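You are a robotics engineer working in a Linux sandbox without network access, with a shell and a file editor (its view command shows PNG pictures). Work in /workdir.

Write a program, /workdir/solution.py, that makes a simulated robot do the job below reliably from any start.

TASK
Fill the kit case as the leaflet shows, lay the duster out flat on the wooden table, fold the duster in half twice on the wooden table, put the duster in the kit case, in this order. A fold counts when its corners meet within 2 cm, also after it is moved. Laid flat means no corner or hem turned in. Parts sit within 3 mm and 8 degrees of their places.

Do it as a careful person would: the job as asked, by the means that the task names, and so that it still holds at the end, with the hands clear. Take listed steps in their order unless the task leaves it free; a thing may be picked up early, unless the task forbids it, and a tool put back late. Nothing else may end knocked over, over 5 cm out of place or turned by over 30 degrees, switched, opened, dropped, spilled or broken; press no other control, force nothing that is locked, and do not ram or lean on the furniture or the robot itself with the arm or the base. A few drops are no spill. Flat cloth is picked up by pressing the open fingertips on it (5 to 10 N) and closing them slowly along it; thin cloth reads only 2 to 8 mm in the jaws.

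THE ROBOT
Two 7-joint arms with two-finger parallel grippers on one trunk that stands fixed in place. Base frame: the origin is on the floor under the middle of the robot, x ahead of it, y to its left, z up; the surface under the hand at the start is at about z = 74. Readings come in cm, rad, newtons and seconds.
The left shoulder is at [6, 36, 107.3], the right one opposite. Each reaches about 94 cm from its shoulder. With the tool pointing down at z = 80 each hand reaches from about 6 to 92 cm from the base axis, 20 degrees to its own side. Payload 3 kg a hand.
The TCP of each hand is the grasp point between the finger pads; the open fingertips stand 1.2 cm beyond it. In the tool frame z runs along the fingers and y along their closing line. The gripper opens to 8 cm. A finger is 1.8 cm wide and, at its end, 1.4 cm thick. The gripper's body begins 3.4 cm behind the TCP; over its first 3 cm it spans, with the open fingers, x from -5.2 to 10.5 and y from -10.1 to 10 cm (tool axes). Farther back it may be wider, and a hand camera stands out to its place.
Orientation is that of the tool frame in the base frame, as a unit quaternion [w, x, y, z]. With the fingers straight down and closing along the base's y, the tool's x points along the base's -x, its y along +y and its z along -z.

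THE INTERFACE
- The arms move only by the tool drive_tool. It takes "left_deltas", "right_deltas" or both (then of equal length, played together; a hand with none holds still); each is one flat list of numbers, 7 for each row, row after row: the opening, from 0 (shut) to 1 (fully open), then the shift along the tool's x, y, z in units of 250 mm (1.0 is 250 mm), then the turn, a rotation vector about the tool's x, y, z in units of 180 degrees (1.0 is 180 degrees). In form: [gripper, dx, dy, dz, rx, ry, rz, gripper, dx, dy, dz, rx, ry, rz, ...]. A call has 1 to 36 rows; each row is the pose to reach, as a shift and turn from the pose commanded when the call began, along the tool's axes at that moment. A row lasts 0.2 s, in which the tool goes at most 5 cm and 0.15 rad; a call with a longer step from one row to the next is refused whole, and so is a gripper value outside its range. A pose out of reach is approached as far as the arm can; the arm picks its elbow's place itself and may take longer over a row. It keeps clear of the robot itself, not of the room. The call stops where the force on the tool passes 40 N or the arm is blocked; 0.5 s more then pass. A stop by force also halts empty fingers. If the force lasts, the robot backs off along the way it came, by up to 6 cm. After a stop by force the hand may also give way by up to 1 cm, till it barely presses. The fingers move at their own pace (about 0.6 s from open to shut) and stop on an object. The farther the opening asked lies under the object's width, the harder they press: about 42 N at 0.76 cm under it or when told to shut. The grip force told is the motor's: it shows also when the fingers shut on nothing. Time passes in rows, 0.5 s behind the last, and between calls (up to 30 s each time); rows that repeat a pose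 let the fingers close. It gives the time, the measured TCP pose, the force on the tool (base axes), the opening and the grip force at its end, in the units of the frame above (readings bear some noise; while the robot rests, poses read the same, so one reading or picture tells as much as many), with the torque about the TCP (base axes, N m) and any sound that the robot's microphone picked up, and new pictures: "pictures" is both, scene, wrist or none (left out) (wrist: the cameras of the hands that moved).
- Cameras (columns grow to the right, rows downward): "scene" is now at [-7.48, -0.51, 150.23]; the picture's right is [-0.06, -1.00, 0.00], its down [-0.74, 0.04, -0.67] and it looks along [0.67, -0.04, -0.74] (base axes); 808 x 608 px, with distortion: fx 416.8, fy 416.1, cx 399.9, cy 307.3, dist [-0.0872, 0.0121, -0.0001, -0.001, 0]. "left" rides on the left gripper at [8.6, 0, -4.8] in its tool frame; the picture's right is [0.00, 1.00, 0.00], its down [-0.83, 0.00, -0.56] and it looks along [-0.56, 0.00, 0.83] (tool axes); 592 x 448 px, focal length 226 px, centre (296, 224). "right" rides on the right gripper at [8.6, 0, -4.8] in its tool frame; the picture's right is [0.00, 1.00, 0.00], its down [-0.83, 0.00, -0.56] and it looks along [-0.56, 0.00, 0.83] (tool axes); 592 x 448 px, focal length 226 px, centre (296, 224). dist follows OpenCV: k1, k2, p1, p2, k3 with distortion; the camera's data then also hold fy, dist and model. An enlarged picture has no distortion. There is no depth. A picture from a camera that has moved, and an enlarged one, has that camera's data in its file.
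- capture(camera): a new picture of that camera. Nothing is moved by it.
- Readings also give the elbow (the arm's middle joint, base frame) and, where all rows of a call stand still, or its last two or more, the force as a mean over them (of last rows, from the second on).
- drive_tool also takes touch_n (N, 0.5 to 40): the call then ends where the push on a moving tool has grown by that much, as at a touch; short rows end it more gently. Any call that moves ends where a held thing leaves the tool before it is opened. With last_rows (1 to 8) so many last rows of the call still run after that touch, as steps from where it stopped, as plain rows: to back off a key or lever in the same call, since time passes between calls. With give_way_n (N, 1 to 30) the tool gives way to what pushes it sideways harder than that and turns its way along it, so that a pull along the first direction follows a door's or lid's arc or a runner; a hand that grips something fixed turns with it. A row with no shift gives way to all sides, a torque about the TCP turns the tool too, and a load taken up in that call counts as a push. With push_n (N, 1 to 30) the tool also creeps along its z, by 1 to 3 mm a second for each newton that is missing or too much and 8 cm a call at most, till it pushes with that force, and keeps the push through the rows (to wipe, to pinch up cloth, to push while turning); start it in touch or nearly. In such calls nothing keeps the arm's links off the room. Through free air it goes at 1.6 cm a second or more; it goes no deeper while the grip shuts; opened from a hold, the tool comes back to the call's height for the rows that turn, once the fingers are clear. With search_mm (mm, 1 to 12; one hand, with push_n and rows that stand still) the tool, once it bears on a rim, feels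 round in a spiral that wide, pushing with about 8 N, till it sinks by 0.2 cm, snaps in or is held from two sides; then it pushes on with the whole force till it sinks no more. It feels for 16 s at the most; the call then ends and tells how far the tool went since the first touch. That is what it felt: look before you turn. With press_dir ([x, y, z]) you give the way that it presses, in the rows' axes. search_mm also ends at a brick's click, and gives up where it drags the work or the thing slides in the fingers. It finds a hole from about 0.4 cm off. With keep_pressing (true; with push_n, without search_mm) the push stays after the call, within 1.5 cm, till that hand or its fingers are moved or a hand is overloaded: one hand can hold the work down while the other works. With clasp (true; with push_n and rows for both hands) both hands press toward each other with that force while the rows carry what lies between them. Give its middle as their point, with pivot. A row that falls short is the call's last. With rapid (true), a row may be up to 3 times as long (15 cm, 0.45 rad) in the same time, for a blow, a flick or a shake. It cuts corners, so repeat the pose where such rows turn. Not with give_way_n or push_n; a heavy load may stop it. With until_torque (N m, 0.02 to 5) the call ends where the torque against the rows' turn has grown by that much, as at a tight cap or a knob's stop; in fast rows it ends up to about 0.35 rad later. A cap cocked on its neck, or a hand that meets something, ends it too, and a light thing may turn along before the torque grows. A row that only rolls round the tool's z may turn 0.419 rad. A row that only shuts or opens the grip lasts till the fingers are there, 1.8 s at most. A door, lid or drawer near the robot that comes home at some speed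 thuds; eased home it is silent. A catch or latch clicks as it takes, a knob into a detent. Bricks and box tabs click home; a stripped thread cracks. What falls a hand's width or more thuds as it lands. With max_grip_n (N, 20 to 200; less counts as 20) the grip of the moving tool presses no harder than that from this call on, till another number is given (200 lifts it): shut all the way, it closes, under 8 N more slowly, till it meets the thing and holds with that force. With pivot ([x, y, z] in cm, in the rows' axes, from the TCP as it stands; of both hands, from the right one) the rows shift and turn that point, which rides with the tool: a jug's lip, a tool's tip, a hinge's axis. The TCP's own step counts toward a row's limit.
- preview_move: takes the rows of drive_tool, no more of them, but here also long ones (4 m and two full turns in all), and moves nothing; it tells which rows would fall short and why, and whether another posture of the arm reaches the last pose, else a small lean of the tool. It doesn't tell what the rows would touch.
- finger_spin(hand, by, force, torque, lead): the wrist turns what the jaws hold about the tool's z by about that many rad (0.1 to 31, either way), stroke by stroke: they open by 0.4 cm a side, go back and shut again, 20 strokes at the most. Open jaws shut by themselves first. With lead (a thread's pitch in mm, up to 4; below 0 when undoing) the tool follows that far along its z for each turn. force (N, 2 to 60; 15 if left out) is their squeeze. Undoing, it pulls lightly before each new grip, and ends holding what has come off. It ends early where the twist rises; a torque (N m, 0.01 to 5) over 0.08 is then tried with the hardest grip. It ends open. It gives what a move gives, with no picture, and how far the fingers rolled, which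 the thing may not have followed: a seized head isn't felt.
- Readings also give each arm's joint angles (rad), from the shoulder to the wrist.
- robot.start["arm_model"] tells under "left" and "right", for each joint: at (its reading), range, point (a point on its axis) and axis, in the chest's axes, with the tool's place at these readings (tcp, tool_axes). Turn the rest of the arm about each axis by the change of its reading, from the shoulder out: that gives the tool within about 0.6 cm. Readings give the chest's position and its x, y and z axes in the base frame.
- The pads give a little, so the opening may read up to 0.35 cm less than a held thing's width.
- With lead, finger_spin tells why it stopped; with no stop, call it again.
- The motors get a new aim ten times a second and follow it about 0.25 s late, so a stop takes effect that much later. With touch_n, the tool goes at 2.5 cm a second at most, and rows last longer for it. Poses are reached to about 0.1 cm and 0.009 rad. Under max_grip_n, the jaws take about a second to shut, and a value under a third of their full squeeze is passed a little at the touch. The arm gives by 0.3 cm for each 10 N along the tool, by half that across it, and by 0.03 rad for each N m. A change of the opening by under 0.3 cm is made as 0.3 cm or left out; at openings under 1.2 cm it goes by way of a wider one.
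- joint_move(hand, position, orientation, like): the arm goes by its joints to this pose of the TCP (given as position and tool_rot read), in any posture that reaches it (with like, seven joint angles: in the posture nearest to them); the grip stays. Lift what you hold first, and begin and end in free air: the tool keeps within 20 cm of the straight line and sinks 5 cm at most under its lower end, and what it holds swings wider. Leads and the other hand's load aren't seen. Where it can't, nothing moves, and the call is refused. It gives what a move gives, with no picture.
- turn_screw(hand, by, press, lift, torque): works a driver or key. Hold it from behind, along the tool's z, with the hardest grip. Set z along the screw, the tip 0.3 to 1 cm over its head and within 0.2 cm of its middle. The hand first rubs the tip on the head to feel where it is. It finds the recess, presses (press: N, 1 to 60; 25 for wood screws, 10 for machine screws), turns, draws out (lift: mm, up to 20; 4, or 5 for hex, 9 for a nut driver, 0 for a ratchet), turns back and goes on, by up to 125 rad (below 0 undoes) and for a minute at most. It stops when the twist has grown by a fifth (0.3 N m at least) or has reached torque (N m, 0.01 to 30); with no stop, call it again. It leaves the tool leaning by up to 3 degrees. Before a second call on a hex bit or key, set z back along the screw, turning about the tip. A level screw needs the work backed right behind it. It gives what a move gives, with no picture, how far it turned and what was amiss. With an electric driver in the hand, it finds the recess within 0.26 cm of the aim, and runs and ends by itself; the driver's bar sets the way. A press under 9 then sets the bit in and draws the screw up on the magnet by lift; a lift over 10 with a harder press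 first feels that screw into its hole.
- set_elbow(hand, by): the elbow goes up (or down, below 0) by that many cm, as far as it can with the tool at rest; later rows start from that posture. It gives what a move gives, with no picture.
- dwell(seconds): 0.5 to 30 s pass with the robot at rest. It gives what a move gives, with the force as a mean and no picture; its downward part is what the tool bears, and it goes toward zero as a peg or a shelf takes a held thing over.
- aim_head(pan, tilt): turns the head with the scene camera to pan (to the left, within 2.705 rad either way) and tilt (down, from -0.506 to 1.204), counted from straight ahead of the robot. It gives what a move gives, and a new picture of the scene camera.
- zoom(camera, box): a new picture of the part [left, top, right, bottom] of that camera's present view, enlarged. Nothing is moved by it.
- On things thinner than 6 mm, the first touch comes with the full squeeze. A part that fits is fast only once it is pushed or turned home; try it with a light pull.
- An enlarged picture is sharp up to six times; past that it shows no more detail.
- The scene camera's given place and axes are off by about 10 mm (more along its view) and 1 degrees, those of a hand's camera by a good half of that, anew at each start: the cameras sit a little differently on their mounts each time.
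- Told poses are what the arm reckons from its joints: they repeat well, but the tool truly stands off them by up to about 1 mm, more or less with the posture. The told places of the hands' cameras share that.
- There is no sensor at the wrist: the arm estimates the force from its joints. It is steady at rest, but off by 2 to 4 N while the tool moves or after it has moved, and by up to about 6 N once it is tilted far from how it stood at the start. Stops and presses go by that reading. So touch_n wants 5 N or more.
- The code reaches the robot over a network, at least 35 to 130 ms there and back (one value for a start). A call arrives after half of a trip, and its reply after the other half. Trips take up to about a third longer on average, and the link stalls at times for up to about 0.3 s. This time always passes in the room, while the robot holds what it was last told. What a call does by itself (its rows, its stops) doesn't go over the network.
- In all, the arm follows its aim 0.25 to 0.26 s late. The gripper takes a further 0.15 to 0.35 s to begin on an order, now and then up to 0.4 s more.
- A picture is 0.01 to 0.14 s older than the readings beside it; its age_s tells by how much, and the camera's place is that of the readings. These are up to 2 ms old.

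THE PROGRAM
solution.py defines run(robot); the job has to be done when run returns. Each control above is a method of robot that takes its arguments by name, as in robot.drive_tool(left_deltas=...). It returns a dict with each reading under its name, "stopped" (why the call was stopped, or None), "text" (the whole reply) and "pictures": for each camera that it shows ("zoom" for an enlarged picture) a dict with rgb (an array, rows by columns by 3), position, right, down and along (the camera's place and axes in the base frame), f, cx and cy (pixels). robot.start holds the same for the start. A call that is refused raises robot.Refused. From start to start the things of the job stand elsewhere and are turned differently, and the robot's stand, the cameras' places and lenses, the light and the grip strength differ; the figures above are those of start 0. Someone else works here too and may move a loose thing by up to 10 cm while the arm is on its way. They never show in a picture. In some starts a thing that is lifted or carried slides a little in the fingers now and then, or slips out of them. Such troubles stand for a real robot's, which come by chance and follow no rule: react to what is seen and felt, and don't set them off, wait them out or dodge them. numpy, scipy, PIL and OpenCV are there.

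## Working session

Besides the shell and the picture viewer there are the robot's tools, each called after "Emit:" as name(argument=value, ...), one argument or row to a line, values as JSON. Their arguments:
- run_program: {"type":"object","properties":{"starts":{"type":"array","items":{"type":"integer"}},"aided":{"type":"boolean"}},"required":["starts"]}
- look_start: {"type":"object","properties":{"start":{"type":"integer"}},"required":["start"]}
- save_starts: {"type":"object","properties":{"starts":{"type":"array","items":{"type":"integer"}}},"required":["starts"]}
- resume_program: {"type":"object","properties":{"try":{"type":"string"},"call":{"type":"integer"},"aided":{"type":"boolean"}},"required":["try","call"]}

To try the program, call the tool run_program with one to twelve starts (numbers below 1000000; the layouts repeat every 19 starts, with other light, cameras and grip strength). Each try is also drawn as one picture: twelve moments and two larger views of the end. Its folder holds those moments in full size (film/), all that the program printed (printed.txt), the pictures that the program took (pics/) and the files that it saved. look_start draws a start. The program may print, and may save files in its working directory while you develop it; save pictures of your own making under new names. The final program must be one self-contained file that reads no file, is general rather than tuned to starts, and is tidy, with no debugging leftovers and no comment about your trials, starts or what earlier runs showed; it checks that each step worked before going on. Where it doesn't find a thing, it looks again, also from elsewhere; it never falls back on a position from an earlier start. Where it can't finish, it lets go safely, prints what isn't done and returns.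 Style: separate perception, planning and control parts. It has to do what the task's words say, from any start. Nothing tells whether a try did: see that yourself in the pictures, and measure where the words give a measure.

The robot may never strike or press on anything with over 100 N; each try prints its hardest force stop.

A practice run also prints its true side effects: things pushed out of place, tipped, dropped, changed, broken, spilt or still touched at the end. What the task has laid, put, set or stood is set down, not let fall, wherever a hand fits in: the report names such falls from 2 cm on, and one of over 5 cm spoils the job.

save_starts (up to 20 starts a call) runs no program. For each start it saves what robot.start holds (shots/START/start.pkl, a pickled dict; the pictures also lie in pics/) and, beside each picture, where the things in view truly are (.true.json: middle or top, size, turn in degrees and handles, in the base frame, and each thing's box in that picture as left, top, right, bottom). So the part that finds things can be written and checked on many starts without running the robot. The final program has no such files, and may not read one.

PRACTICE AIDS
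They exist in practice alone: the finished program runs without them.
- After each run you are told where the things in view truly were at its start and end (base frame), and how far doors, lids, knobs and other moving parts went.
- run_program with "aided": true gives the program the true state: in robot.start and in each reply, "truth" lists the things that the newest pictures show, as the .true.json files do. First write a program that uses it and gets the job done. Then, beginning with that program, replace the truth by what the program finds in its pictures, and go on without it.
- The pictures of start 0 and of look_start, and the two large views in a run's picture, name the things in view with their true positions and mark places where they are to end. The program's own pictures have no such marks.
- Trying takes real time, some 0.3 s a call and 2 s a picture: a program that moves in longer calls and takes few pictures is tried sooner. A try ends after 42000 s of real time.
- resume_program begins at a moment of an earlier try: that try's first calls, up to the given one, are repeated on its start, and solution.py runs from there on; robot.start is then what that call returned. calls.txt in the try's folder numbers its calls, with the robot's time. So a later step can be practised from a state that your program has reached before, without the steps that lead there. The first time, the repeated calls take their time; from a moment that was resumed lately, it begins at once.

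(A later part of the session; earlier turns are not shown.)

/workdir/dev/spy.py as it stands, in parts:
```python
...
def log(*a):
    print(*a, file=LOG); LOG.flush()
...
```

```bash
cd /workdir && cat > dev/meet.py <<'EOF'
import sys,re,glob
for run in sys.argv[1:]:
  for d in sorted(glob.glob(f'runs/{run}_start*')):
    r=[];last=''
    for l in open(d+'/log.txt'):
        if l.startswith('REACH'): r.append(l.split()[2])
        if l.startswith('MEET'): m=l.split()[1]
        if l.startswith('REL met'):
            try: diff=round(float(r[0])-float(r[1]),2)
            except Exception: diff=None
            print(d[-3:], r, diff, m, re.sub(r'\[\d\.\d+, \d\.\d+\] call','c',l[8:].strip()))
            r=[]
EOF
python3 dev/meet.py 082; grep -E "^(INSERT|DOWN|HELD|PRESS|HOME|TAKE)" runs/082_start238/log.txt runs/082_start245/log.txt | grep -B3 "INSERT False" | cut -c1-160; sed -n 1,200p dev/kit.py | grep -n "press_home" 
```

```text
228 ['1.15', '-0.87'] 2.02 False [40.3 18.4 74.1] [[-0.4, 0.3, 0.2], [-0.6, 0.6, 0.6], [-0.2, 0.6, 1.5]] max 1.6 top 75.9 c 754
235 ['-0.05', '-0.6'] 0.55 True [50.3 17.7 74.1] [[-0.3, 0.2, 0.2], [-0.3, 0.7, 0.3], [-0.9, -0.4, 0.5]] max 1.3 top 76.2 c 458
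235 ['0.18', '-0.28'] 0.46 True [ 52.9 -25.3  74.5] [[0.0, 0.1, 0.2], [0.1, 0.2, 0.5], [-0.1, -1.0, 0.7]] max 1.2 top 76.4 c 505
237 ['-0.05', '-0.43'] 0.38 True [45.4 18.  74.1] [[-0.1, 0.0, 0.2], [-0.3, 0.7, 0.3], [-0.6, -0.1, 0.7]] max 0.9 top 76.2 c 374
237 ['0.12', '-0.5'] 0.62 True [ 47.8 -26.2  74.5] [[-0.2, 0.2, 0.2], [-0.1, 0.6, 0.3], [-0.2, -0.4, 0.8]] max 1.1 top 76.2 c 421
237 ['0.42', '-0.85'] 1.27 True [44.2 16.4 74.1] [[0.3, 0.7, 0.1], [0.0, 1.2, 0.6], [0.1, 1.2, 1.0]] max 1.6 top 76.4 c 787
237 ['1.48', '-1.79'] 3.27 False [ 48.3 -27.7  74.5] [[-0.6, 1.8, 1.3], [-0.6, 1.9, 1.9], [-0.6, 1.5, 2.3]] max 2.8 top 76.8 c 839
240 ['-0.01', '-0.69'] 0.68 True [37.5 12.9 74.1] [[0.3, 0.4, 0.1], [-0.2, 1.0, 0.4], [0.2, 1.1, 0.5]] max 1.2 top 76.3 c 387
240 ['1.79', '-1.59'] 3.38 False [ 38.5 -31.4  74.5] [[-0.5, 0.6, 1.6], [-0.7, 0.5, 2.1], [-0.7, 0.8, 2.3]] max 2.5 top 76.9 c 436
244 ['-0.07', '-0.35'] 0.28 True [46.  23.4 74.1] [[-0.1, -0.1, 0.1], [0.2, 0.2, 0.2], [-0.1, -0.6, 0.7]] max 1.0 top 76.3 c 390
244 ['-0.26', '-0.44'] 0.18 True [ 47.8 -20.1  74.5] [[0.1, -0.1, 0.2], [1.0, 0.4, 0.3], [0.9, -0.7, 0.9]] max 1.5 top 76.1 c 437
245 ['-0.1', '-0.29'] 0.19 True [37.6 20.4 74.1] [[-0.3, -0.2, 0.1], [0.3, 0.0, 0.3], [-0.4, -1.0, 0.8]] max 1.3 top 75.7 c 482
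245 ['0.13', '-0.26'] 0.39 True [ 32.2 -36.   74.5] [[0.1, -0.1, 0.3], [0.7, 0.2, 0.6], [0.6, -1.0, 0.9]] max 1.5 top 76.1 c 533
runs/082_start238/log.txt:INSERT True brush [ 66.29 -38.57] ([66.8, -39.3, 79.2], 113.0, 0)
runs/082_start238/log.txt:TAKE True cartridge 5.8 5.8
runs/082_start238/log.txt:HELD cartridge 0.0 ([7.08, -7.13, 19.78], 90, -40.5)
runs/082_start238/log.txt:INSERT False cartridge [ 66.75 -43.23] ([56.2, -36.7, 75.2], 52.0, 90)
--
runs/082_start245/log.txt:INSERT True bottle [ 56.27 -35.95] ([56.2, -35.8, 79.7], -126.0, 0)
runs/082_start245/log.txt:TAKE True tube 2.45 2.4
runs/082_start245/log.txt:HELD tube 0.0 ([3.23, 2.88, 16.56], 0, 0)
runs/082_start245/log.txt:INSERT False tube [ 56.37 -40.14] ([48.8, -46.6, 78.7], 104.0, 0)
```

```bash
cd /workdir && cat dev/kit.py | cut -c1-200; ls runs/082_start233; cat dev/spy.py | cut -c1-200 | head -80
```

```text
NAMES = dict(bottle='contact fluid bottle', tube='swab tube', tin='polish tin', brush='dust brush', cartridge='cleaning cartridge')
SHOTS = []
def told(kind):
    t = TRUTH.get(NAMES[kind.name]); return t and (t['centre'], t['yaw'], t['tilt'])
def off(part):
    t = TRUTH.get(NAMES[part.kind.name]); return t and ((part.middle - t['centre']).round(2).tolist(), t['tilt'], 0 if part.kind.round else round(wrap(bearing(part.axes[:, 0]) - t['yaw'], 180), 1))
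def shot(tag, kind, picture, arms, **more):
    SHOTS.append(dict(tag=tag, kind=kind and kind.name, picture=raw(picture), pose=(arms.pose('right').position, arms.pose('right').axes), width=arms.width('right'), truth=copy.deepcopy(TRUTH), call=a
class LoggedPlace(Workplace):
    def case_views(s):
        for p in super().case_views(): shot('over', None, p, s.arms); yield p
    def remeasure_case(s, picture, empty):
        ok = super().remeasure_case(picture, empty); t = TRUTH.get('kit case'); log('CASE', ok, s.case.middle, round(s.case.yaw, 1), t and (t['centre'], t['yaw'] + 90)); return ok
    def hop(s, goal, opening=None):
        ok = super().hop(goal, opening)
        if not ok: log('HOPFAIL', goal.position, goal.angles, s.arms.stopped)
        return ok
class LoggedKit(KitWork):
    def find_parts(s, thorough):
        n = len(SHOTS); super().find_parts(thorough); log('PARTS', len(SHOTS) - n, 'views', 't', s.arms.readings['time'], 'call', s.arms.robot.n, {k.name: (p.foot[:2].round(1).tolist(), round(p.tilt),
    def look_closely(s, expected):
        pic = s.eyes.enlarge("right", s.eyes.look("right"), expected.corners(), 1.5); part, match = find_near(pic, expected)
        shot('close', expected.kind, pic, s.arms, expect=(expected.foot, expected.axes)); log('CLOSE', expected.kind.name, round(match, 2), 'moved', (part.foot - expected.foot).round(2), 'err', off(pa
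    def aim(s, plan):
        log('PLAN', plan and (plan.part.kind.name, plan.grasp.position.round(1).tolist(), plan.grasp.angles.round().tolist(), plan.part.bring(plan.grasp, plan.goal).angles.round().tolist(), plan.in_so
    def snap(s, tag):
        if not s.grip: return
        h = s.held(); shot(tag, h.kind, s.eyes.look('right'), s.arms, expect=(h.foot, h.axes)); log(tag.upper(), h.kind.name, s.arms.width('right'), off(h))
    def take(s, plan):
        ok = super().take(plan); log('TAKE', ok, plan.part.kind.name, s.arms.width('right'), round(plan.width, 2)); TRUTH and s.snap('lifted'); return ok
    def hover(s, goal):
        ok = super().hover(goal); TRUTH and s.snap('held'); return ok
    def lower(s, goal, floor):
        super().lower(goal, floor); log('DOWN', goal.kind.name, (s.held().foot - goal.foot).round(2), s.arms.force('right'))
    def push(s, force, **o):
        super().push(force, **o); log('PUSH', force, o, s.held().foot.round(2) if s.grip else s.arms.pose('right').position, s.arms.force('right'))
    def insert(s, goal):
        ok = super().insert(goal); log('INSERT', ok, goal.kind.name, s.place.case.socket(goal.kind.name)[:2], told(goal.kind)); return ok
    def nudge(s, press, shift):
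        log('NUDGE', press.position, press.angles, shift); return super().nudge(press, shift)
    def set_aside(s):
        log('ASIDE'); return super().set_aside()
def keep_shots(place):
    keep('shots', dict(shots=SHOTS, table=vars(place.table), case=(*place.case.middle, place.case.yaw), mount=place.eyes.mount))
calls.txt
film
film.png
log.txt
pics
printed.txt
shots.pkl
solution.py


# ---------------------------------------------------------------- development harness
import pickle, os, traceback
LOG = open('log.txt', 'a')
def log(*a):
    print(*a, file=LOG); LOG.flush()
np.set_printoptions(precision=2, suppress=True, linewidth=220)
TRUTH = {}
class Spy:
    def __init__(s, robot):
        s.robot = robot; s.start = robot.start; s.Refused = robot.Refused; s.n = 0; s.time = 0; s.note(robot.start)
    def note(s, rep):
        for t in rep.get('truth') or []:
            TRUTH[t['name'] + ('_top' if 'top' in t else '')] = t
    def __getattr__(s, name):
        def call(**k):
            try: rep = getattr(s.robot, name)(**k)
            except s.Refused as e: log('   REFUSED', name, str(e)[:200]); raise
            s.n += 1; s.note(rep); s.time = rep.get('time', s.time)
            if name == 'preview_move' and 'fall short' in rep['text']: log('   PREVIEW', rep['text'][:260].replace('\n', ' '))
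            if name == 'drive_tool':
                H = [h for h in HANDS if h + '_deltas' in k]
                opt = {a: b for a, b in k.items() if not a.endswith('_deltas') and a != 'pictures'}
                extra = [l for l in rep['text'].split('\n') if 'short' in l or 'heard' in l or 'sound' in l or 'search' in l or 'first touch' in l]
                log(f"   #{s.n} t={rep['time']} r{len(k[H[0] + '_deltas']) // 7}", opt or '', ' | '.join(
                    f"{h[0]} {np.array(rep[h + '_position'])} a={Pose.read(rep, h).angles.round().astype(int)} F={np.array(rep[h + '_ft_force']).round().astype(int)} w={rep[h + '_gripper_width']} e={a
                    ('STOP ' + rep['stopped'][8:110]) if rep['stopped'] else '', *[e[:200] for e in extra])
            elif name in ('set_elbow', 'joint_move'): log(f"   #{s.n} t={rep['time']} {name}", k['hand'], aside(rep, k['hand']), rep['stopped'] or '')
            return rep
        return call
def aside(rep, h):
    n = perp(unit((Pose.read(rep, h).place([0, 0, -20.7]) - SHOULDER[h])[:2])); return round(float((rep[h + '_elbow'] - SHOULDER[h])[:2] @ n))

COUNT = [0]
def show_sheet(work, sheet, plan, tag):
    t = TRUTH.get('duster'); COUNT[0] += 1
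    im = np.clip(plan.rgb[..., ::-1], 0, 255).astype(np.uint8)[::-1, ::-1].copy()
    def px(p): return (int(im.shape[1] - 1 - (p[1] - plan.low[1]) / plan.cell), int(im.shape[0] - 1 - (p[0] - plan.low[0]) / plan.cell))
    if sheet.found:
        for tip in sheet.tips: cv2.circle(im, px(tip.place), 4, (0, 255, 0) if tip.crisp else (0, 255, 255), -1)
    if t:
        for k, p in enumerate(t['own_corners']):
            cv2.circle(im, px(p), 4, (0, 0, 255), 1); cv2.putText(im, str(k), px(p), 0, .5, (0, 0, 255), 1)
    c = px((work.table.front + 21, sheet.middle[1] if sheet.found else work.planner.lane)); R = int(26 / plan.cell)
    work.shown = (im, px, c, R, f'top_{COUNT[0]:02d}_{tag}.jpg'); mark(work)
    log('LOOK', COUNT[0], tag, 't', work.arms.readings['time'], 'call', work.arms.robot.n, 'area', round(sheet.area), 'short', sheet.found and round(sheet.shortfall(), 1), t and (t['own_corners'], t['
def mark(work, *poses):
    im, px, c, R, name = work.shown
    for p in poses: cv2.line(im, px(p.place([0, -2, 0])), px(p.place([0, 2, 0])), (0, 255, 0), 2)
    cv2.imwrite(name, cv2.getRectSubPix(im, (2 * R, 2 * R), (float(c[0]), float(c[1]))))
def keep(name, thing):
    pickle.dump(thing, open(name + '.pkl', 'wb'))
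def raw(p): return dict(rgb=np.clip(p.rgb, 0, 255).astype(np.uint8), position=p.position, axes=p.axes, f=p.f, centre=p.centre)
```

```bash
cd /workdir && cat src/e_sheet.py; grep -h -E "^LOOK" runs/082_start{228,231,242,246}/log.txt | grep -E "stow" | cut -c1-90
```

```text
DUSTER_SIDE = 33.3
HALF_FOLD = DUSTER_SIDE / 2
OUTLINE_STEP = 0.25


class Tip:
    """A convex corner of the duster's outline; `crisp` if two hems lie flat and meet in it."""

    def __init__(self, index, place, angle, inward, runs=(0.0, 0.0), crisp=False):
        self.index, self.place, self.angle, self.inward = index, place, angle, inward
        self.runs, self.crisp = runs, crisp

    def shifted(self, shift):
        return Tip(self.index, self.place + shift, self.angle, self.inward)


class Sheet:
    """The duster's outline as it is seen from above."""

    def __init__(self, plan, threshold):
        self.low, self.cell = plan.low, plan.cell
        blue = cv2.GaussianBlur(blueness(plan.rgb), (0, 0), 1) * plan.seen
        mask = ndimage.binary_opening(blue > threshold, iterations=2)
        mask = ndimage.binary_fill_holes(largest_patch(mask, blue > 0.33))
        self.area = mask.sum() * self.cell ** 2
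        self.found = self.area > 60
        if not self.found:
            return
        self.middle = plan.places[mask].mean(0)
        self.inside = self.cell * np.where(mask, ndimage.distance_transform_edt(mask) - 0.5,
                                           0.5 - ndimage.distance_transform_edt(~mask))
        self.outline = self.trace(mask)
        self.tips = self.find_tips()

    def trace(self, mask):
        """Evenly spaced points round the mask, counter-clockwise."""
        contours = cv2.findContours(np.uint8(mask), cv2.RETR_EXTERNAL, cv2.CHAIN_APPROX_NONE)[0]
        ring = self.low + self.cell * max(contours, key=len)[:, 0, ::-1]
        if cv2.contourArea(np.float32(ring), True) < 0:
            ring = ring[::-1]
        ring = ndimage.uniform_filter1d(ring, 3, axis=0, mode="wrap")
        way = np.r_[0, np.cumsum(np.linalg.norm(np.diff(ring, axis=0), axis=1))]
        steps = np.arange(0, way[-1], OUTLINE_STEP)
        return np.stack([np.interp(steps, way, ring[:, k]) for k in (0, 1)], 1)

    def depth(self, points):
        """How far points lie inside the outline."""
        cells = (np.asarray(points, float)[..., :2] - self.low) / self.cell
        return ndimage.map_coordinates(self.inside, np.moveaxis(np.atleast_2d(cells), -1, 0),
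                                       order=1, cval=-9.0)

    def stretch(self, first, count):
        return self.outline[(first + np.sign(count) * np.arange(abs(count) + 1)) % len(self.outline)]

    @staticmethod
    def bulge(line):
        """How far a stretch of the outline strays from its chord."""
        return float(np.abs((line - line[0]) @ perp(unit(line[-1] - line[0]))).max())

    def straight_run(self, index, way):
        count = 8
        while count < 150 and self.bulge(self.stretch(index, way * (count + 4))) < 0.8:
            count += 4
        return count * OUTLINE_STEP

    def find_tips(self, span=12):
        ahead, behind = (np.roll(self.outline, k, 0) - self.outline for k in (-span, span))
        angles = np.degrees(np.arctan2(behind[:, 1], behind[:, 0])
                            - np.arctan2(ahead[:, 1], ahead[:, 0])) % 360
        sharpest = ndimage.minimum_filter1d(angles, 2 * span + 1, mode="wrap")
        return [Tip(i, self.outline[i], angles[i], heading(bearing(ahead[i]) + angles[i] / 2),
                    (self.straight_run(i, -1), self.straight_run(i, 1)), self.is_crisp(i))
                for i in np.flatnonzero((angles == sharpest) & (angles < 140))]

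    def is_crisp(self, index):
        sides = [self.stretch(index + 4 * way, 28 * way) for way in (-1, 1)]
        normals = [perp(unit(side[-6:].mean(0) - side[:6].mean(0))) for side in sides]
        across = [side @ normal for side, normal in zip(sides, normals)]
        apex = np.linalg.lstsq(normals, np.mean(across, axis=1), rcond=None)[0]
        return (max(np.abs(values - values.mean()).max() for values in across) < 0.19
                and abs(normals[0] @ normals[1]) < 0.3 and dist(apex, self.outline[index]) < 0.55)

    def tip_near(self, point):
        return min(self.tips, key=lambda tip: dist(tip.place, point[:2]))

    def tip_at(self, index):
        """Any point of the outline, treated as a tip."""
        index %= len(self.outline)
        along = unit(self.stretch(index, 8)[-1] - self.stretch(index, -8)[-1])
        return Tip(index, self.outline[index], 180.0, perp(along))

    def quadrilateral(self):
        """The corners of the four straight lines that most of the outline follows.

        They run counter-clockwise from the far right one.
        """
        box = cv2.boxPoints(cv2.minAreaRect(np.float32(self.outline)))
        angles = wrap(bearing(box[1] - box[0]), 90) + np.array([0.0, 90, 180, 270])
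        offsets = (self.outline @ heading(angles)).max(0)
        for _ in range(3):
            side = (self.outline @ heading(angles) - offsets).argmax(1)
            fit = optimize.least_squares(
                lambda q: np.r_[(self.outline * heading(q[4:][side]).T).sum(1) - q[side],
                                (q[4:] - angles) / 20],
                [*offsets, *angles], loss="soft_l1", f_scale=0.2).x
            offsets, angles = fit[:4], fit[4:]
        return np.array([np.linalg.solve(heading(angles[[k - 1, k]]).T, offsets[[k - 1, k]])
                         for k in range(4)])

    def folded_corners(self):
        """The corners of the folded duster. The near ones are reckoned from the far, since they may droop."""
        corners = self.quadrilateral()
        for far, near in ((0, 3), (1, 2)):
            corners[near] = corners[far] + unit(corners[near] - corners[far]) * HALF_FOLD
        return corners

    def sides(self):
        corners = self.quadrilateral()
        return np.linalg.norm(corners - np.roll(corners, 1, 0), axis=1)

    def bluntness(self):
        """How far the outline keeps away from a corner of its four sides, at its worst."""
        return float(-self.depth(self.quadrilateral()).min())

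    def shortfall(self):
        """How far the outline falls short of the duster's full spread, at its worst."""
        corners = self.quadrilateral()
        rim = np.linspace(corners, np.roll(corners, 1, 0), 20).reshape(-1, 2)
        return float(max(-self.depth(rim).min(), (DUSTER_SIDE - self.sides().min()) * 0.6))

    def reach(self, way):
        """How far the outline reaches in a direction."""
        return float((self.outline @ way).max())

    def measures(self, least, most):
        """Whether the right, far, left and near side and the area lie between these bounds."""
        sizes = np.r_[self.sides(), self.area]
        return bool(np.all((sizes > least) & (sizes < most)))

    def is_half(self):
        """Whether the outline is that of the duster neatly folded once, along the table's edge."""
        return self.measures([16.0, 32.5, 16.0, 32.5, 535], [17.1, 34.1, 17.1, 34.2, 572])

    def is_quarter(self, squeeze=0.0):
        """Whether the outline is that of the duster neatly folded twice, and pushed together by `squeeze` at most."""
        return self.measures([16.2 - squeeze] * 4 + [274 - 9 * squeeze], [17.3] * 4 + [291])
LOOK 9 stow t 561.5 call 339 area 289 short 10.2 ([[40.2, 18.0, 74.7], [41.0, 17.2, 74.4],
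LOOK 29 stow t 1292.7 call 742 area 282 short 10.2 ([[40.1, 19.0, 75.6], [40.3, 18.4, 74.1
LOOK 19 stow t 978.1 call 567 area 278 short 10.9 ([[44.2, 22.1, 74.6], [43.8, 22.7, 75.3]
LOOK 20 stow t 828.4 call 491 area 278 short 10.6 ([[44.5, 22.4, 74.2], [44.5, 22.1, 74.1]
LOOK 37 stow t 1476.0 call 840 area 280 short 10.5 ([[44.8, 22.2, 75.5], [44.7, 22.2, 74.2
LOOK 10 stow t 651.7 call 399 area 289 short 10.2 ([[44.8, 22.3, 74.2], [44.5, 21.7, 74.1]
```

```bash
cd /workdir && cat src/h_plan_duster.py
```

```text
PINCH_Z = TABLE_Z + FINGERTIP + 0.2


def tipped(point, *angles):
    """The pose in which the middle between the fingertips is at a point."""
    return Pose(point - Pose((0, 0, 0), *angles).place([0, 0, FINGERTIP]), *angles)


class Pinch:
    """Where open fingertips close on the cloth: pressed on it, or with no `push`, from either side of it."""

    def __init__(self, site, yaw, pitch, opening, push=7.0, floor=TABLE_Z, roll=0.0):
        self.pose = resting(tipped(at(site, floor), yaw, pitch, roll), opening, floor + 0.15)
        self.opening, self.push = opening, push

    def shifted(self, shift):
        other = copy.copy(self)
        other.pose = self.pose.shifted(shift)
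        return other

    def fingertips(self):
        """The corners of the two fingertips' ends."""
        half = self.opening / 2
        return self.pose.place([[[x, side * y, FINGERTIP] for x in (-0.9, 0.9) for y in (half, half + 1.4)]
                                for side in (-1, 1)])


def poses_of(pinches):
    return {hand: pinch.pose for hand, pinch in pinches.items()}


class Pair:
    """Two hands that hold the duster between them, and move as one."""

    def __init__(self, step):
        across = (step["left"].position - step["right"].position)[:2]
        self.middle = (step["left"].position + step["right"].position)[:2] / 2
        self.span = float(np.linalg.norm(across))
        self.turn = wrap(bearing(across) - 90)
        self.angles = {hand: unwound(hand, step[hand]).angles - [self.turn, 0, 0] for hand in HANDS}

    def splayed(self, angle, lean):
        """The pair whose jaws close at this angle to the held edge, mirroring each other, and lean toward the robot."""
        pair = copy.copy(self)
        yaws = {hand: yaw - wrap(yaw - SIDE[hand] * angle, 180) for hand, (yaw, _, _) in self.angles.items()}
        pair.angles = {hand: np.array([yaw, *-lean * heading(yaw)]) for hand, yaw in yaws.items()}
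        return pair

    def step(self, middle, z, span=None, turn=0.0):
        half = heading(90 + turn) * (self.span if span is None else span) / 2
        return {hand: leaned_into_reach(hand, Pose(at(middle + SIDE[hand] * half, z),
                                                   *self.angles[hand] + [turn, 0, 0]))
                for hand in HANDS}

    def can_turn(self, middle, turn=0.0):
        """Whether both wrists get to this turn without unwinding."""
        return all(abs(self.angles[hand][0] + turn - WRIST_MIDDLE[hand]
                       - bearing(pose.position - SHOULDER[hand])) < 150
                   for hand, pose in self.step(middle, 100, None, turn).items())

    def swing(self, middle, low, high, turn=0.0):
        """Steps that lift the duster straight up to `low`, then carry and turn it on the way up."""
        return [self.step(self.middle + (middle - self.middle) * share, low + (high - low) * share ** 0.7,
                          None, self.turn + (turn - self.turn) * share) for share in np.linspace(0, 1, 6)]


def landed(step):
    """The step with the hands so low that their fingers can just open."""
    return {hand: resting(pose, 7.0, TABLE_Z + 0.45) for hand, pose in step.items()}


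class Spread:
    """A plan to hold the duster up taut by two tips, and to draw it down on the table.

    The hands start to lift it from the step `held`, and lay it through the (x, z) of `path`.
    That leaves `slack` cm of its length in wrinkles.
    """

    def __init__(self, pinches, held, pair, lane, path, slack):
        self.pinches, self.held, self.pair = pinches, held, pair
        self.lane, self.path, self.slack = lane, path, slack
        self.way = np.sign(path[-1][0] - path[0][0])
        self.hang = np.array([min(path[0][0], path[-1][0]) + (16 if self.way > 0 else 12), lane])

    def lift(self):
        return Pair(self.held).swing(self.hang, 90, self.path[0][1])

    def takes(self):
        """(pinches, steps that follow them): a hand that has to make room for the other comes first."""
        early = {hand: pinch for hand, pinch in self.pinches.items() if self.held[hand] is not pinch.pose}
        late = {hand: pinch for hand, pinch in self.pinches.items() if hand not in early}
        return [({hand: pinch}, [{hand: pinch.pose.shifted(UP * 4)}, {hand: self.held[hand]}])
                for hand, pinch in early.items()] + [(late, self.lift())]

    def stretched(self):
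        return Pair(self.held).step(self.hang, self.path[0][1], min(Pair(poses_of(self.pinches)).span + 16, 44))

    def lay(self, span):
        places = [*self.path[:-2], *np.linspace(*self.path[-2:], 4)]
        steps = [self.pair.step((x, self.lane + max(span - 31, 0) / 2), z, span) for x, z in places]
        return steps[:-1] + [landed(steps[-1])]


class Fold:
    """A plan to lift the flat duster by its middle line, and to lay it down doubled round `centre`.

    The hanging halves are drawn in over the table's front edge, which brushes both backward.
    """
    OPENING = 5.5

    def __init__(self, pinches, front, centre):
        self.pinches, self.front, self.centre = pinches, front, centre
        self.pair, self.length = Pair(poses_of(pinches)), HALF_FOLD - self.OPENING / 2

    def step(self, x, z):
        return self.pair.step(np.array([x, self.centre[1]]), z)

    def lift(self):
        z = PINCH_Z + self.length + 3.2
        return self.pair.swing(np.array([self.front + 5, self.centre[1]]), z, z) + [self.step(self.front - 2, z)]

    def lay(self):
        z, end = PINCH_Z + self.length - 3.5, self.centre[0] + self.length - HALF_FOLD / 2 + 0.7
        places = [(self.front - 2, z), *np.linspace((self.front + 9, z), (end, PINCH_Z + 0.9), 6)[:-1]]
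        return [self.step(*place) for place in places] + [landed(self.step(end, PINCH_Z))]

    def push_over(self):
        """(step, opening) with which the jaws open on the move, so that the crease falls forward."""
        last = self.lay()[-1]
        return [({hand: pose.shifted([x, 0, up]) for hand, pose in last.items()}, opening)
                for x, up, opening in (*np.linspace((0, 0, 0), (4.5, 0.1, 3), 7)[1:],
                                       *np.linspace((4.5, 0.1, 3), (5.5, 5, 3), 5)[1:])]


def slant_of(corners):
    """How far the folded duster with these corners is turned from lying square to the table's edge."""
    return bearing(corners[:2].sum(0) - corners[2:].sum(0) - perp(corners[1:3].sum(0) - corners[::3].sum(0)))


class Scoop:
    """A plan to take the folded duster by a corner that hangs over the table's front edge.

    The fingers point along the bearing `way`, and down. One of them comes up under the
    corner, and the other closes down on it.
    """
    OVERHANG, BITE, ROLL = 2.8, 2.9, 38

    def __init__(self, hand, front, corner, slant, way):
        self.hand, self.side = hand, np.sign(way)
        self.attitude = Pose((0, 0, 0), way - 90 * self.side, 0, self.ROLL * self.side)
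        x = front - 0.35 - 0.9 * abs(heading(way)[1])
        self.entry = at(corner + heading(slant) * (x - corner[0]), TABLE_Z)
        self.held = self.entry[:2] + [0, self.side * self.BITE]      # the duster's point at the fingertips
        self.pitch = slant - 45 - way        # the hand's pitch when the diagonal of a square hangs plumb

    def step(self, under, up, opening=FULL_OPENING):
        """The step in which the lower fingertip is so far under the corner, and so far above the table."""
        fingertip = self.attitude.place([0, -self.side * opening / 2, FINGERTIP])
        return {self.hand: self.attitude.moved_to(self.entry + [0, self.side * under, up] - fingertip)}

    def way_in(self):
        return [self.step(*place) for place in ((-3, 6), (-3, -3), (1.7, -3), (2.0, -1.2), (self.BITE, 0.6))]

    def closing(self):
        """(step, opening) with which the jaws shut, while the lower finger keeps its place under the cloth."""
        return [(self.step(self.BITE, 0.6 + (FULL_OPENING - opening) * 0.15, max(opening, 0.6)), opening)
                for opening in (*np.linspace(FULL_OPENING, 0.6, 9)[1:], 0.0)]

    def undoing(self):
        """(step, opening) with which the jaws lay the corner back, and leave it."""
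        return self.closing()[-2::-1] + [(self.step(*place), FULL_OPENING) for place in ((1, 0), (-3, 0), (-3, 6))]

    def lift(self):
        """Steps that peel a square off the table along its diagonal."""
        start, inward = self.closing()[-1][0][self.hand].position, at(heading(-45), 0)
        return [{self.hand: leaned_into_reach(self.hand, Pose(start + inward * along + UP * up, 45, pitch, roll))}
                for along, up, pitch, roll in ((2, 5, self.pitch / 2, -30), (7, 13, self.pitch, -15),
                                               (14, 26, self.pitch, 0))]


class Turnover:
    """A plan to carry the right end of the duster, folded once, over on to its left end.

    The left hand scoops its two corners, and the right hand pinches the end of the crease.
    The hands lean away from each other, since one arm has to pass behind the other.
    """
    # share of the way, height, the left hand's pitch and roll, the right hand's lean
    RISE = ((0.06, 3.5, -14, 30, 18), (0.2, 8, -20, 18, 22), (0.38, 11.8, -14, 8, 26), (0.5, 12.4, -8, 2, 27))
    FALL = ((0.6, 10.6, -2, -5, 27), (0.73, 7.8, 2, -14, 27), (0.88, 3.4, 2, -23, 24), (0.97, 0.8, 0, -25, 20),
            (1.0, 0.0, 0, -25, 19))
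    RELEASE = 2.3                    # the left fingertips' height in the end; any lower, they crease the corners

    def __init__(self, front, corners, way):
        slant = slant_of(corners)
        inward, along = heading(slant), heading(slant + 90)
        self.scoop = Scoop("left", front, corners[3], slant, way)
        self.pinch = Pinch(corners[0] + along * 2.2 - inward * 1.55, slant + 180, -16, 5.0, 9.0, roll=-3)
        self.bite = np.array([inward, along]) @ (self.scoop.held - corners[3])
        self.starts = [pose.place([0, 0, FINGERTIP]) for pose in (self.scoop.closing()[-1][0]["left"], self.pinch.pose)]
        self.aim_at(corners[2], corners[1])

    def aim_at(self, near, far):
        """Sets the places of the two corners of the end that stays."""
        self.near, self.far, self.slant = near, far, bearing(far - near)
        inward, self.along = heading(self.slant), heading(self.slant + 90)
        self.ends = [at(near + inward * (self.bite[0] - 0.95) - self.along * (self.bite[1] + 0.2), TABLE_Z + self.RELEASE),
                     at(far - inward * 2.4 - self.along * 4.0, TABLE_Z + 1.9)]

    def step(self, share, up, pitch, roll, lean):
        left, right = (start + (end - start) * share + UP * up for start, end in zip(self.starts, self.ends))
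        return {"left": tipped(left, self.slant * min(2 * share, 1) - 0.85 * roll, pitch, roll),
                "right": leaned_into_reach("right", tipped(right, self.slant + 180, -lean))}

    def rise(self):
        return [self.step(*row) for row in self.RISE]

    def fall(self):
        return [self.step(*row) for row in self.FALL]

    def letting_go(self, hand):
        """(step, opening) with which a hand's rear finger lays over what the jaws have held upright."""
        length, up, roll = (3.5, 1.2, 0) if hand == "left" else (6.0, 0.5, -15)
        pose = self.fall()[-1][hand]
        moves = [(share, up * share) for share in np.linspace(0, 1, 3 + int(length))[1:]]
        moves += [(1, up + more) for more in (1, 2, 3.5)]
        return [({hand: tipped(pose.place([0, 0, FINGERTIP]) + at(self.along * length * share, z),
                               *pose.angles + [0, 0, roll * share])}, min(length * share, 3.0)) for share, z in moves]


def hems(sheet):
    """(cost, tip, tip) of the stretches of the outline that may be hems, counter-clockwise.

    The duster's own corners stand far out and are pointed. A hem runs fairly straight
    between them, and shows its full length once the duster lies mostly open.
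    """
    ends = [sheet.tip_at(tip.index + way * int(run / OUTLINE_STEP - 3))
            for tip in sheet.tips if tip.crisp for way, run in zip((-1, 1), tip.runs)]
    ends = [end for end in ends if dist(end.place, sheet.tip_near(end.place).place) > 4]
    found, openness = [], np.clip((sheet.area - 500) / 300, 0, 1)
    for a, b in itertools.permutations(sheet.tips + ends, 2):
        excess, count = dist(a.place, b.place) - DUSTER_SIDE, (b.index - a.index) % len(sheet.outline)
        if -14 < excess < 3 and count < len(sheet.outline) / 2:
            doubt = sum(np.clip(tip.angle - 92, 0, 50) / 27 - dist(tip.place, sheet.middle) / 7.2 for tip in (a, b))
            misfit = min(sheet.bulge(sheet.stretch(a.index, count)), 8) + openness * max(-0.8 - excess, 0)
            found.append((3 + doubt + 0.28 * misfit + 3.7 * max(excess - 0.3 - 0.7 * openness, 0), a, b))
    return found


def side_of(a, b):
    """Where the hem from tip a to tip b lies: 0 on the far side, 1 left, -1 right, 2 next to the robot."""
    facing = wrap(bearing(b.place - a.place) - 90)
    return 2 if abs(facing) > 125 else int(np.sign(facing)) * int(abs(facing) > 45)


def likely_corners(sheet):
    """The tips: first those that stand out like the duster's own corners and lie near the robot."""
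    return cheapest((max(tip.angle, 90) - 40 * tip.crisp - 4 * np.clip(min(tip.runs), 10, 20)
                     - 2 * dist(tip.place, sheet.middle) + tip.place[0], tip) for tip in sheet.tips)


def kite_flank(sheet, head):
    """The point on the side of the trailing end, after the duster was dragged by `head`."""
    spokes = sheet.outline - head.place
    reach = np.linalg.norm(spokes, axis=1)
    aside = np.abs(spokes @ perp(unit(spokes[reach.argmax()])))
    return sheet.tip_at(int(np.where(reach > min(DUSTER_SIDE, reach.max() - 3), aside, -1).argmax()))


class DusterPlanner:
    """Works out where the hands take the duster, and where they lay it down."""

    def __init__(self, table, case):
        self.table, self.case = table, case
        self.obstacles = fixtures(table) + case_solids(case) + [
            Solid.box(case.place([ROW_X, 0], TABLE_Z), [3.0, 10.0, 10.0], about(UP, case.yaw))]
        self.case_side = case.place([CASE_HALF, CASE_HALF * [-1, 1]])[:, 1].max()
        self.lane = max(self.case_side + 20, 0.0)
        # the slant and the y of its right end with which the duster, folded once, suits both arms
        self.strip_slant = -np.clip(56.5 - 1.3 * table.front, 11, 24)
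        self.strip_end = max(self.case_side + 4.2 - 0.31 * self.strip_slant,
                             np.interp(table.front, (25, 30, 45), (-12, -18, -16)))
        self.refused = []            # (hand, pose) of pinches that the arms couldn't get to

    def allows(self, pinches):
        """Whether the hands fit at these pinches, with their fingertips on the table."""
        step = poses_of(pinches)
        if any(hand in step and dist(step[hand].position, pose.position) < 2
               and dist(step[hand].axes, pose.axes) < 0.15 for hand, pose in self.refused):
< truncated lines 291-299 >
...en shifted; or None."""
        rated = sorted(((abs(pinch.pose.angles[1]) / 12 + strain(hand, pinch.pose), pinch) for pinch in pinches),
                       key=lambda choice: choice[0])
        return next(((cost, pinch) for cost, pinch in rated if self.allows({hand: pinch})
                     and (not shift.any() or self.allows({hand: pinch.shifted(shift)}))), None)

    def pinches(self, hand, sheet, tip, leeway=5.0):
        """(cost, pinch) of the ways to take a tip from either side of it, at most `leeway` too far inside."""
        depth, opening = np.clip(2.1 / np.tan(np.radians(tip.angle / 2)), 1.3, 3.5), 7.5 if tip.angle < 125 else 5.0
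        choices = []
        for skew, flip in itertools.product((0, -15, 15), (0, 180)):
            aside = 0.55 * np.sign(skew) * np.sin(np.radians(tip.angle))
            for more in np.arange(0, leeway + 0.1, 1.25):
                site = tip.place + tip.inward * (depth + more) - perp(tip.inward) * aside
                choice = self.easiest(hand, (Pinch(site, bearing(tip.inward) + skew + flip, pitch, opening,
                                                   floor=self.case.floor(site)) for pitch in (0, -12, 12, -24, 24)))
                if choice:
                    cost = abs(skew) / 8 + 2 * more + choice[0] + (wrist_turn(hand, choice[1].pose) / 150) ** 2
                    choices.append((cost, choice[1]))
                    break
        for _, pinch in choices:
            if max(sheet.depth(corners).max() for corners in pinch.fingertips()) < 0.25:
                pinch.push = 0.0
        return choices

    def drag(self, hand):
        """Steps that hang the duster from one hand and draw it out along the table, to the left."""
        x, y = max(self.table.front + 16, 46), np.clip(self.case_side + 10, -16, self.table.left - 52)
        places = ((x, y, 123), (x, y + 3, 118), (x, y + 24, 94), (x, y + 45, PINCH_Z + 1))
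        if hand == "right":
            places = ((x - 4, self.lane - 5, 116), (x, self.lane, 100), (x, self.lane + 12, PINCH_Z + 2))
        return [{hand: leaned_into_reach(hand, Pose(place, WRIST_MIDDLE[hand]))} for place in places]

    def holding(self, pinches, may_swing):
        """The step from which both hands lift the duster, or None.

        Where the arms would be in each other's way, the far hand first swings its tip aside.
        """
        step = poses_of(pinches)
        near, far = sorted(HANDS, key=lambda hand: step[hand].position[0])
        pair = Pair(step)
        for swing in np.sign(pair.turn) * np.array([0, -25, -45, -60] if may_swing and abs(pair.turn) > 40 else [0]):
            held = dict(step)
            if swing:
                spoke = heading(bearing(step[far].position - step[near].position) + swing) * min(pair.span + 1, 25)
                held[far] = leaned_into_reach(far, Pose(at(step[near].position[:2] + spoke, PINCH_Z + 6),
                                                        *step[far].angles + [swing, 0, 0]))
            if is_free(self.obstacles, {far: held[far]}) and all(
                    arms_gap(step, 2.5) > 0.6 for step in (held, *Pair(held).swing(pair.middle, 90, 100)[:3])):
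                return held
        return None

    def spread(self, sheet, a, b, is_hem, leeway=5.0):
        """The best plan to spread the duster from two tips, or None.

        A hem is laid with the same face up, since turning it over twists its corners. Where that
        allows, it is drawn away from the robot, so that the table's edge wipes the trailing hem open.
        """
        away = is_hem and side_of(a, b) != 2
        tips = (b, a) if away or b.place[1] > a.place[1] else (a, b)
        turn, across = wrap(bearing(tips[0].place - tips[1].place) - 90), perp(unit(b.place - a.place))
        options = cheapest((first + second + sum(abs(wrap(pinch.pose.yaw - turn)) for pinch in (left, right)) / 120,
                            {"left": left, "right": right}) for (first, left), (second, right) in itertools.product(
                                *(self.pinches(hand, sheet, tip, leeway) for hand, tip in zip(HANDS, tips))))
        options = (pinches for pinches in options if Pair(poses_of(pinches)).can_turn((self.table.front + 14, self.lane)))
        for pinches in itertools.islice(options, 8):
            held, inset = self.holding(pinches, away), abs((Pair(poses_of(pinches)).middle - a.place) @ across)
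            plan = held and self.fit_spread(pinches, held, away, np.clip(inset, 1.2, 3.0), is_hem)
            if plan:
                return plan
        return None

    def path(self, lane, away, inset, is_hem, slack):
        """The (x, z) through which the hands lay the duster between the table's edge and the leaflet."""
        front, back = self.table.front, self.table.clear_to(lane - 19, lane + 19) - 0.7
        margin = np.clip(back - front - DUSTER_SIDE - 0.5, 1.7, 3.5) if is_hem else 9.0
        length = DUSTER_SIDE - inset
        z, first = PINCH_Z + length, min(back, front + 42)
        if away:
            return [(front - 3, z + 3), (front - 3, z - 7), (front + margin + 7.5, z - 7),
                    (front + margin + length - slack, PINCH_Z)]
        return [(first, z + 4), (first - 0.5, z), (first - 4, z - 1.5), (front + margin + inset, PINCH_Z)]

    def fit_spread(self, pinches, held, away, inset, is_hem):
        """The plan that takes the duster from these pinches clear of the room, or None."""
        for slack, (splay, lean), lane in itertools.product(
                (0, 2, 4) if away else (0,), ((45, 0), (25, 0), (25, 12), (0, 0), (0, 12), (0, 22), (60, 0)),
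                self.lane + np.array([0, 5])):
            path = self.path(lane, away, inset, is_hem, slack)
            pair = Pair(poses_of(pinches)).splayed(splay if away else -splay, lean)
            if all(pair.can_turn(np.array([x, lane])) for x, _ in path):
                plan = Spread(pinches, held, pair, lane, path, slack)
                *steps, last = plan.lay(DUSTER_SIDE - 2.5)
                if is_free(self.obstacles, last, 7.0) and all(
                        is_free(self.obstacles, step) for step in steps[:2] + plan.lift()[1::2]):
                    return plan
        return None

    def fetch(self, tip, length):
        """(hand, press, shift) of a stroke that slides a tip so far toward the middle of the work space, or None."""
        shift = at(unit([self.table.front + 16, self.lane] - tip.place) * length, 0)
        hands = sorted(HANDS, key=lambda hand: dist(SHOULDER[hand][:2], tip.place))
        for inside, hand in itertools.product((3.3, 5.5, 8), hands):
            press = self.stroke(hand, tip.place + tip.inward * inside, shift)
            if press:
                return hand, press, shift
        return None

    def fetches(self, sheet, tips):
        """The shortest strokes after which the hem between two tips can be taken well; None if there are none.

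        A tip that needn't move has no stroke.
        """
        strokes = [{0: None, **{length: self.fetch(tip, length) for length in (4.5, 8, 11)}} for tip in tips]
        for lengths in sorted(itertools.product(*strokes), key=sum)[:12]:
            chosen = [options[length] for options, length in zip(strokes, lengths)]
            if all(stroke or not length for stroke, length in zip(chosen, lengths)):
                moved = [tip.shifted(stroke[2][:2] * 0.8) if stroke else tip for tip, stroke in zip(tips, chosen)]
                if self.spread(sheet, *moved, True, 0.0):
                    return chosen
        return None

    def stroke(self, hand, site, shift):
        """The press of shut fingertips on a site, from which they are free to slide by `shift`; or None."""
        for yaws in ((0, 180), (30, -30, 60, -60, 90, -90)):
            choice = self.easiest(hand, (Pinch(site, yaw, pitch, 0.0, 6.0) for yaw in yaws
                                         for pitch in (0, 8, -8, 16, -16)), shift)
            if choice:
                return choice[1]
        return None

    def smoothing(self, sheet):
        """(presses, shifts) that draw the corners of a nearly flat duster out square, two at a time."""
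        corners = sheet.quadrilateral()
        middle = corners.mean(0)
        turn = np.mean([wrap(bearing(corner - middle) - 45, 90) for corner in corners])
        spokes = heading(turn - 45 + 90 * np.arange(4)).T
        tips = np.array([max(corner, sheet.outline[(sheet.outline @ spoke).argmax()], key=spoke.dot)
                         for corner, spoke in zip(corners, spokes)])
        square = spokes * (DUSTER_SIDE + 0.4) / np.sqrt(2)
        back = self.table.clear_to(middle[1] - 19, middle[1] + 19)
        middle[0] = min(max(middle[0], self.table.front + 1 + square[:, 0].max()), back - 1.5 - square[:, 0].max())
        shifts, strokes = middle + square - tips, []
        for way, ends in sorted(((1, [1, 0]), (-1, [2, 3])), key=lambda hem: hem[0] * shifts[hem[1], 0].sum()):
            pulls = {hand: np.array([way * max(way * shifts[k, 0], 0), shifts[k, 1], 0]) for hand, k in zip(HANDS, ends)}
            presses = {hand: self.stroke(hand, tips[k] - spokes[k] * 2.7, pulls[hand]) for hand, k in zip(HANDS, ends)}
            if all(presses.values()) and self.allows(presses):
                strokes.append((presses, pulls))
        return strokes

    def first_fold(self, corners, trailing):
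        """The plan for the flat duster with these corners, or None.

        The middle line is measured from the hem that trailed, since that one lies without slack.
        """
        ends = {}
        for hand, far, near in (("right", *corners[[0, 3]]), ("left", *corners[[1, 2]])):
            slack = np.clip(DUSTER_SIDE - dist(far, near), 0, 1.2)
            ends[hand] = (far + near) / 2 + unit(near - far) * trailing * slack / 2
        across = unit(ends["left"] - ends["right"])
        choices = {hand: self.easiest(hand, (Pinch(end - SIDE[hand] * across * 1.3, bearing(-SIDE[hand] * across),
                                                   pitch, Fold.OPENING) for pitch in (0, 8, 14)))
                   for hand, end in ends.items()}
        pinches = {hand: choice[1] for hand, choice in choices.items() if choice}
        if len(pinches) < 2 or not self.allows(pinches):
            return None
        for x, y in itertools.product((14, 12.5, 16), (0, 3, -3, 6)):
            plan = Fold(pinches, self.table.front, np.array([self.table.front + x, self.strip_end + HALF_FOLD + y]))
            if plan.pair.can_turn(plan.centre) and all(
                    is_free(self.obstacles, step, 3.0) for step in plan.lift()[-2:] + plan.lay()):
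                return plan
        return None

    def slide(self, corners, k, y, slant, sites, opening, leeway):
        """(presses, shifts, turn) that slide the folded duster till its k-th corner overhangs at y, with this slant.

        None if it lies so within `leeway`, and nothing if the hands can't press on their `sites`.
        """
        goal, turn = np.array([self.table.front - Scoop.OVERHANG, y]), slant - slant_of(corners)
        if np.all(np.abs([*(goal - corners[k]), turn]) < leeway * np.array([1, 3.5, 6])):
            return None
        shifts = {hand: at(goal + about(UP, turn)[:2, :2] @ (site - corners[k]) - site, 0) for hand, site in sites.items()}
        choices = {hand: self.easiest(hand, (Pinch(site, slant - turn, pitch, opening) for pitch in (0, 8, 16, -8)),
                                      shifts[hand]) for hand, site in sites.items()}
        return ({hand: choice[1] for hand, choice in choices.items()}, shifts, turn) if all(choices.values()) else ()

    def slide_half(self, corners, leeway):
        inward, along = heading(slant_of(corners)), heading(slant_of(corners) + 90)
        sites = {"left": corners[2] + inward * 5.5 - along * 4, "right": corners[3] + inward * 5.5 + along * 4}
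        return self.slide(corners, 3, self.strip_end, self.strip_slant, sites, 3.0, leeway)

    def slide_quarter(self, corners, leeway):
        site = corners.mean(0) - heading(slant_of(corners)) * 2
        y = np.clip(corners[2, 1], self.case_side + 20, self.strip_end + 26)
        return self.slide(corners, 2, y, 0.0, {"left": site}, 6.5, leeway)

    def turnovers(self, corners):
        """The plans to fold the duster the second time, the best first."""
        plans = (Turnover(self.table.front, corners, way) for way in (58, 64, 70))
        return [plan for plan in plans if self.allows({"right": plan.pinch})]

    def scoops(self, corners):
        """The plans to take the folded duster by its four overhanging corners, the best first."""
        return [Scoop("right", self.table.front, corners[2], slant_of(corners), way) for way in (-58, -64, -70)]

    def in_tray(self, along, up, pitch, roll, opening=0.0):
        """A step over the tray's diagonal, in which the hand keeps as much of its pitch as it has room for."""
        place = self.case.place(TRAY_MIDDLE + heading(-45) * along, TRAY_Z + up)
        poses = [leaned_into_reach("right", Pose(place, self.case.yaw + 45, less, roll))
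                 for less in np.linspace(pitch, 0, 8)]
        return {"right": max(poses, key=lambda pose: min(clearance(self.obstacles, pose, opening), 0.6))}

    def stow(self, scoop):
        """Steps that lay the hanging duster in the tray, from its far right corner to its near left."""
        return [self.in_tray(along, up, scoop.pitch, roll) for along, up, roll in (
            (9, 28, 0), (9, 22, 0), (3, 17, -8), (-3, 10.5, -15), (-6.8, 5, -15), (-7.2, 2.7, -15))]

    def views(self, target, way, slope):
        """Steps in which a hand's camera looks down on a target along `way`, at this slope from upright."""
        options = []
        for hand, distance, aside in itertools.product(HANDS, (26, 33, 40), (0, -25, 25)):
            pose = Pose((0, 0, 0), bearing(way) + aside, 0)
            pose = pose.moved_to(target + at(-way * slope, 1) * distance / np.hypot(slope, 1) - pose.place(CAMERA))
            if is_free(self.obstacles, {hand: pose}, FULL_OPENING):
                cost = strain(hand, pose) + abs(aside) / 25 + dist(pose.position, SHOULDER[hand]) / 30 + distance / 20
                options.append((cost, {hand: pose}))
        return cheapest(options)

    def is_stowed(self, sheet):
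        """Whether this is the outline of the duster lying neatly folded on the tray's floor."""
        inside = np.abs(self.case.local(sheet.outline) - TRAY_MIDDLE) < TRAY_HALF + 0.5
        return bool(inside.all()) and sheet.is_quarter(0.7)

    def leave(self, scoop):
        """(step, opening) with which the upper finger lays the held corners over, and the hand leaves the tray."""
        places = [*np.linspace((-7.2, 2.7, -15, 0), (-10, 4.4, -10, 4), 7)[1:],
                  *np.linspace((-10, 4.4, -10, 4), (-12, 9, 0, 4), 6)[1:]]
        return [(self.in_tray(along, up, scoop.pitch / 2, roll, opening), opening) for along, up, roll, opening in places]
```

```bash
cd /workdir && cat dev/t_defect.py | cut -c1-220; ls runs/082_start228 | head -30 | tr '\n' ' '; grep -n "keep(" dev/work.py | cut -c1-220
```

```text
exec(open('dev/t_hem3.py').read().split("if __name__")[0])
def pic_of(p): return Picture(np.float32(p['rgb']), p['position'], p['axes'], p['f'], p['centre'])
want = sys.argv[1:]; tiles = []
for a in want:
    st, ns = a.split(':')
    for n in ns.split(','):
        D = pickle.load(open(glob.glob(f'runs/{st}/look{int(n):02d}.pkl')[0], 'rb')); c = np.array(D['truth']['own_corners']); m = c.mean(0)[:2]
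        P = Plan(pic_of(D['picture']), m - 21, m + 21, 74.2, 0.095); g = brightness(P.rgb * [0, 1, 2]); mid = np.median(g[blueness(P.rgb) > 0.25])
        im = np.where((blueness(P.rgb) > 0.2)[..., None], np.clip((g / mid - 1) * 350 + 130, 0, 255)[..., None], P.rgb[..., ::-1]).astype(np.uint8)[::-1, ::-1].copy()
        for k, p in enumerate(c):
            q = (int(im.shape[1] - 1 - (p[1] - P.low[1]) / P.cell), int(im.shape[0] - 1 - (p[0] - P.low[0]) / P.cell)); cv2.circle(im, q, 3, (0, 0, 255), 1); cv2.putText(im, f'{k}:{p[2]-74:.1f}', (q[0] - 20, q[1] - 6), 0
        cv2.putText(im, f"{st[-3:]}/{n} {D['tag']}", (150, 220), 0, .6, (0, 255, 0)); tiles.append(im[:440, :440])
tiles += [tiles[0] * 0] * (-len(tiles) % 4)
cv2.imwrite('v/a.png', np.vstack([np.hstack(tiles[k:k + 4]) for k in range(0, len(tiles), 4)]))
calls.txt film film.png log.txt look01.pkl look02.pkl look03.pkl look04.pkl look05.pkl look06.pkl look07.pkl look08.pkl look09.pkl look10.pkl look11.pkl look12.pkl look13.pkl look14.pkl look15.pkl look16.pkl look17.pkl look18.pkl look19.pkl look20.pkl look21.pkl look22.pkl look23.pkl look24.pkl look25.pkl look26.pkl 20:        keep(f'look{COUNT[0]:02d}', dict(picture=raw(s.pictures[1]), truth=TRUTH.get('duster'), table=vars(s.table), tag=s.tag, case=(*s.place.case.middle, s.place.case.yaw), mount=s.eyes.mount))
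41:        keep(f'reach{COUNT[0]:02d}_{int(slope > 0)}', dict(picture=raw(s.pictures[-1]), truth=TRUTH.get('duster'), corner=corner, outward=outward, order=s.order)); return r
```

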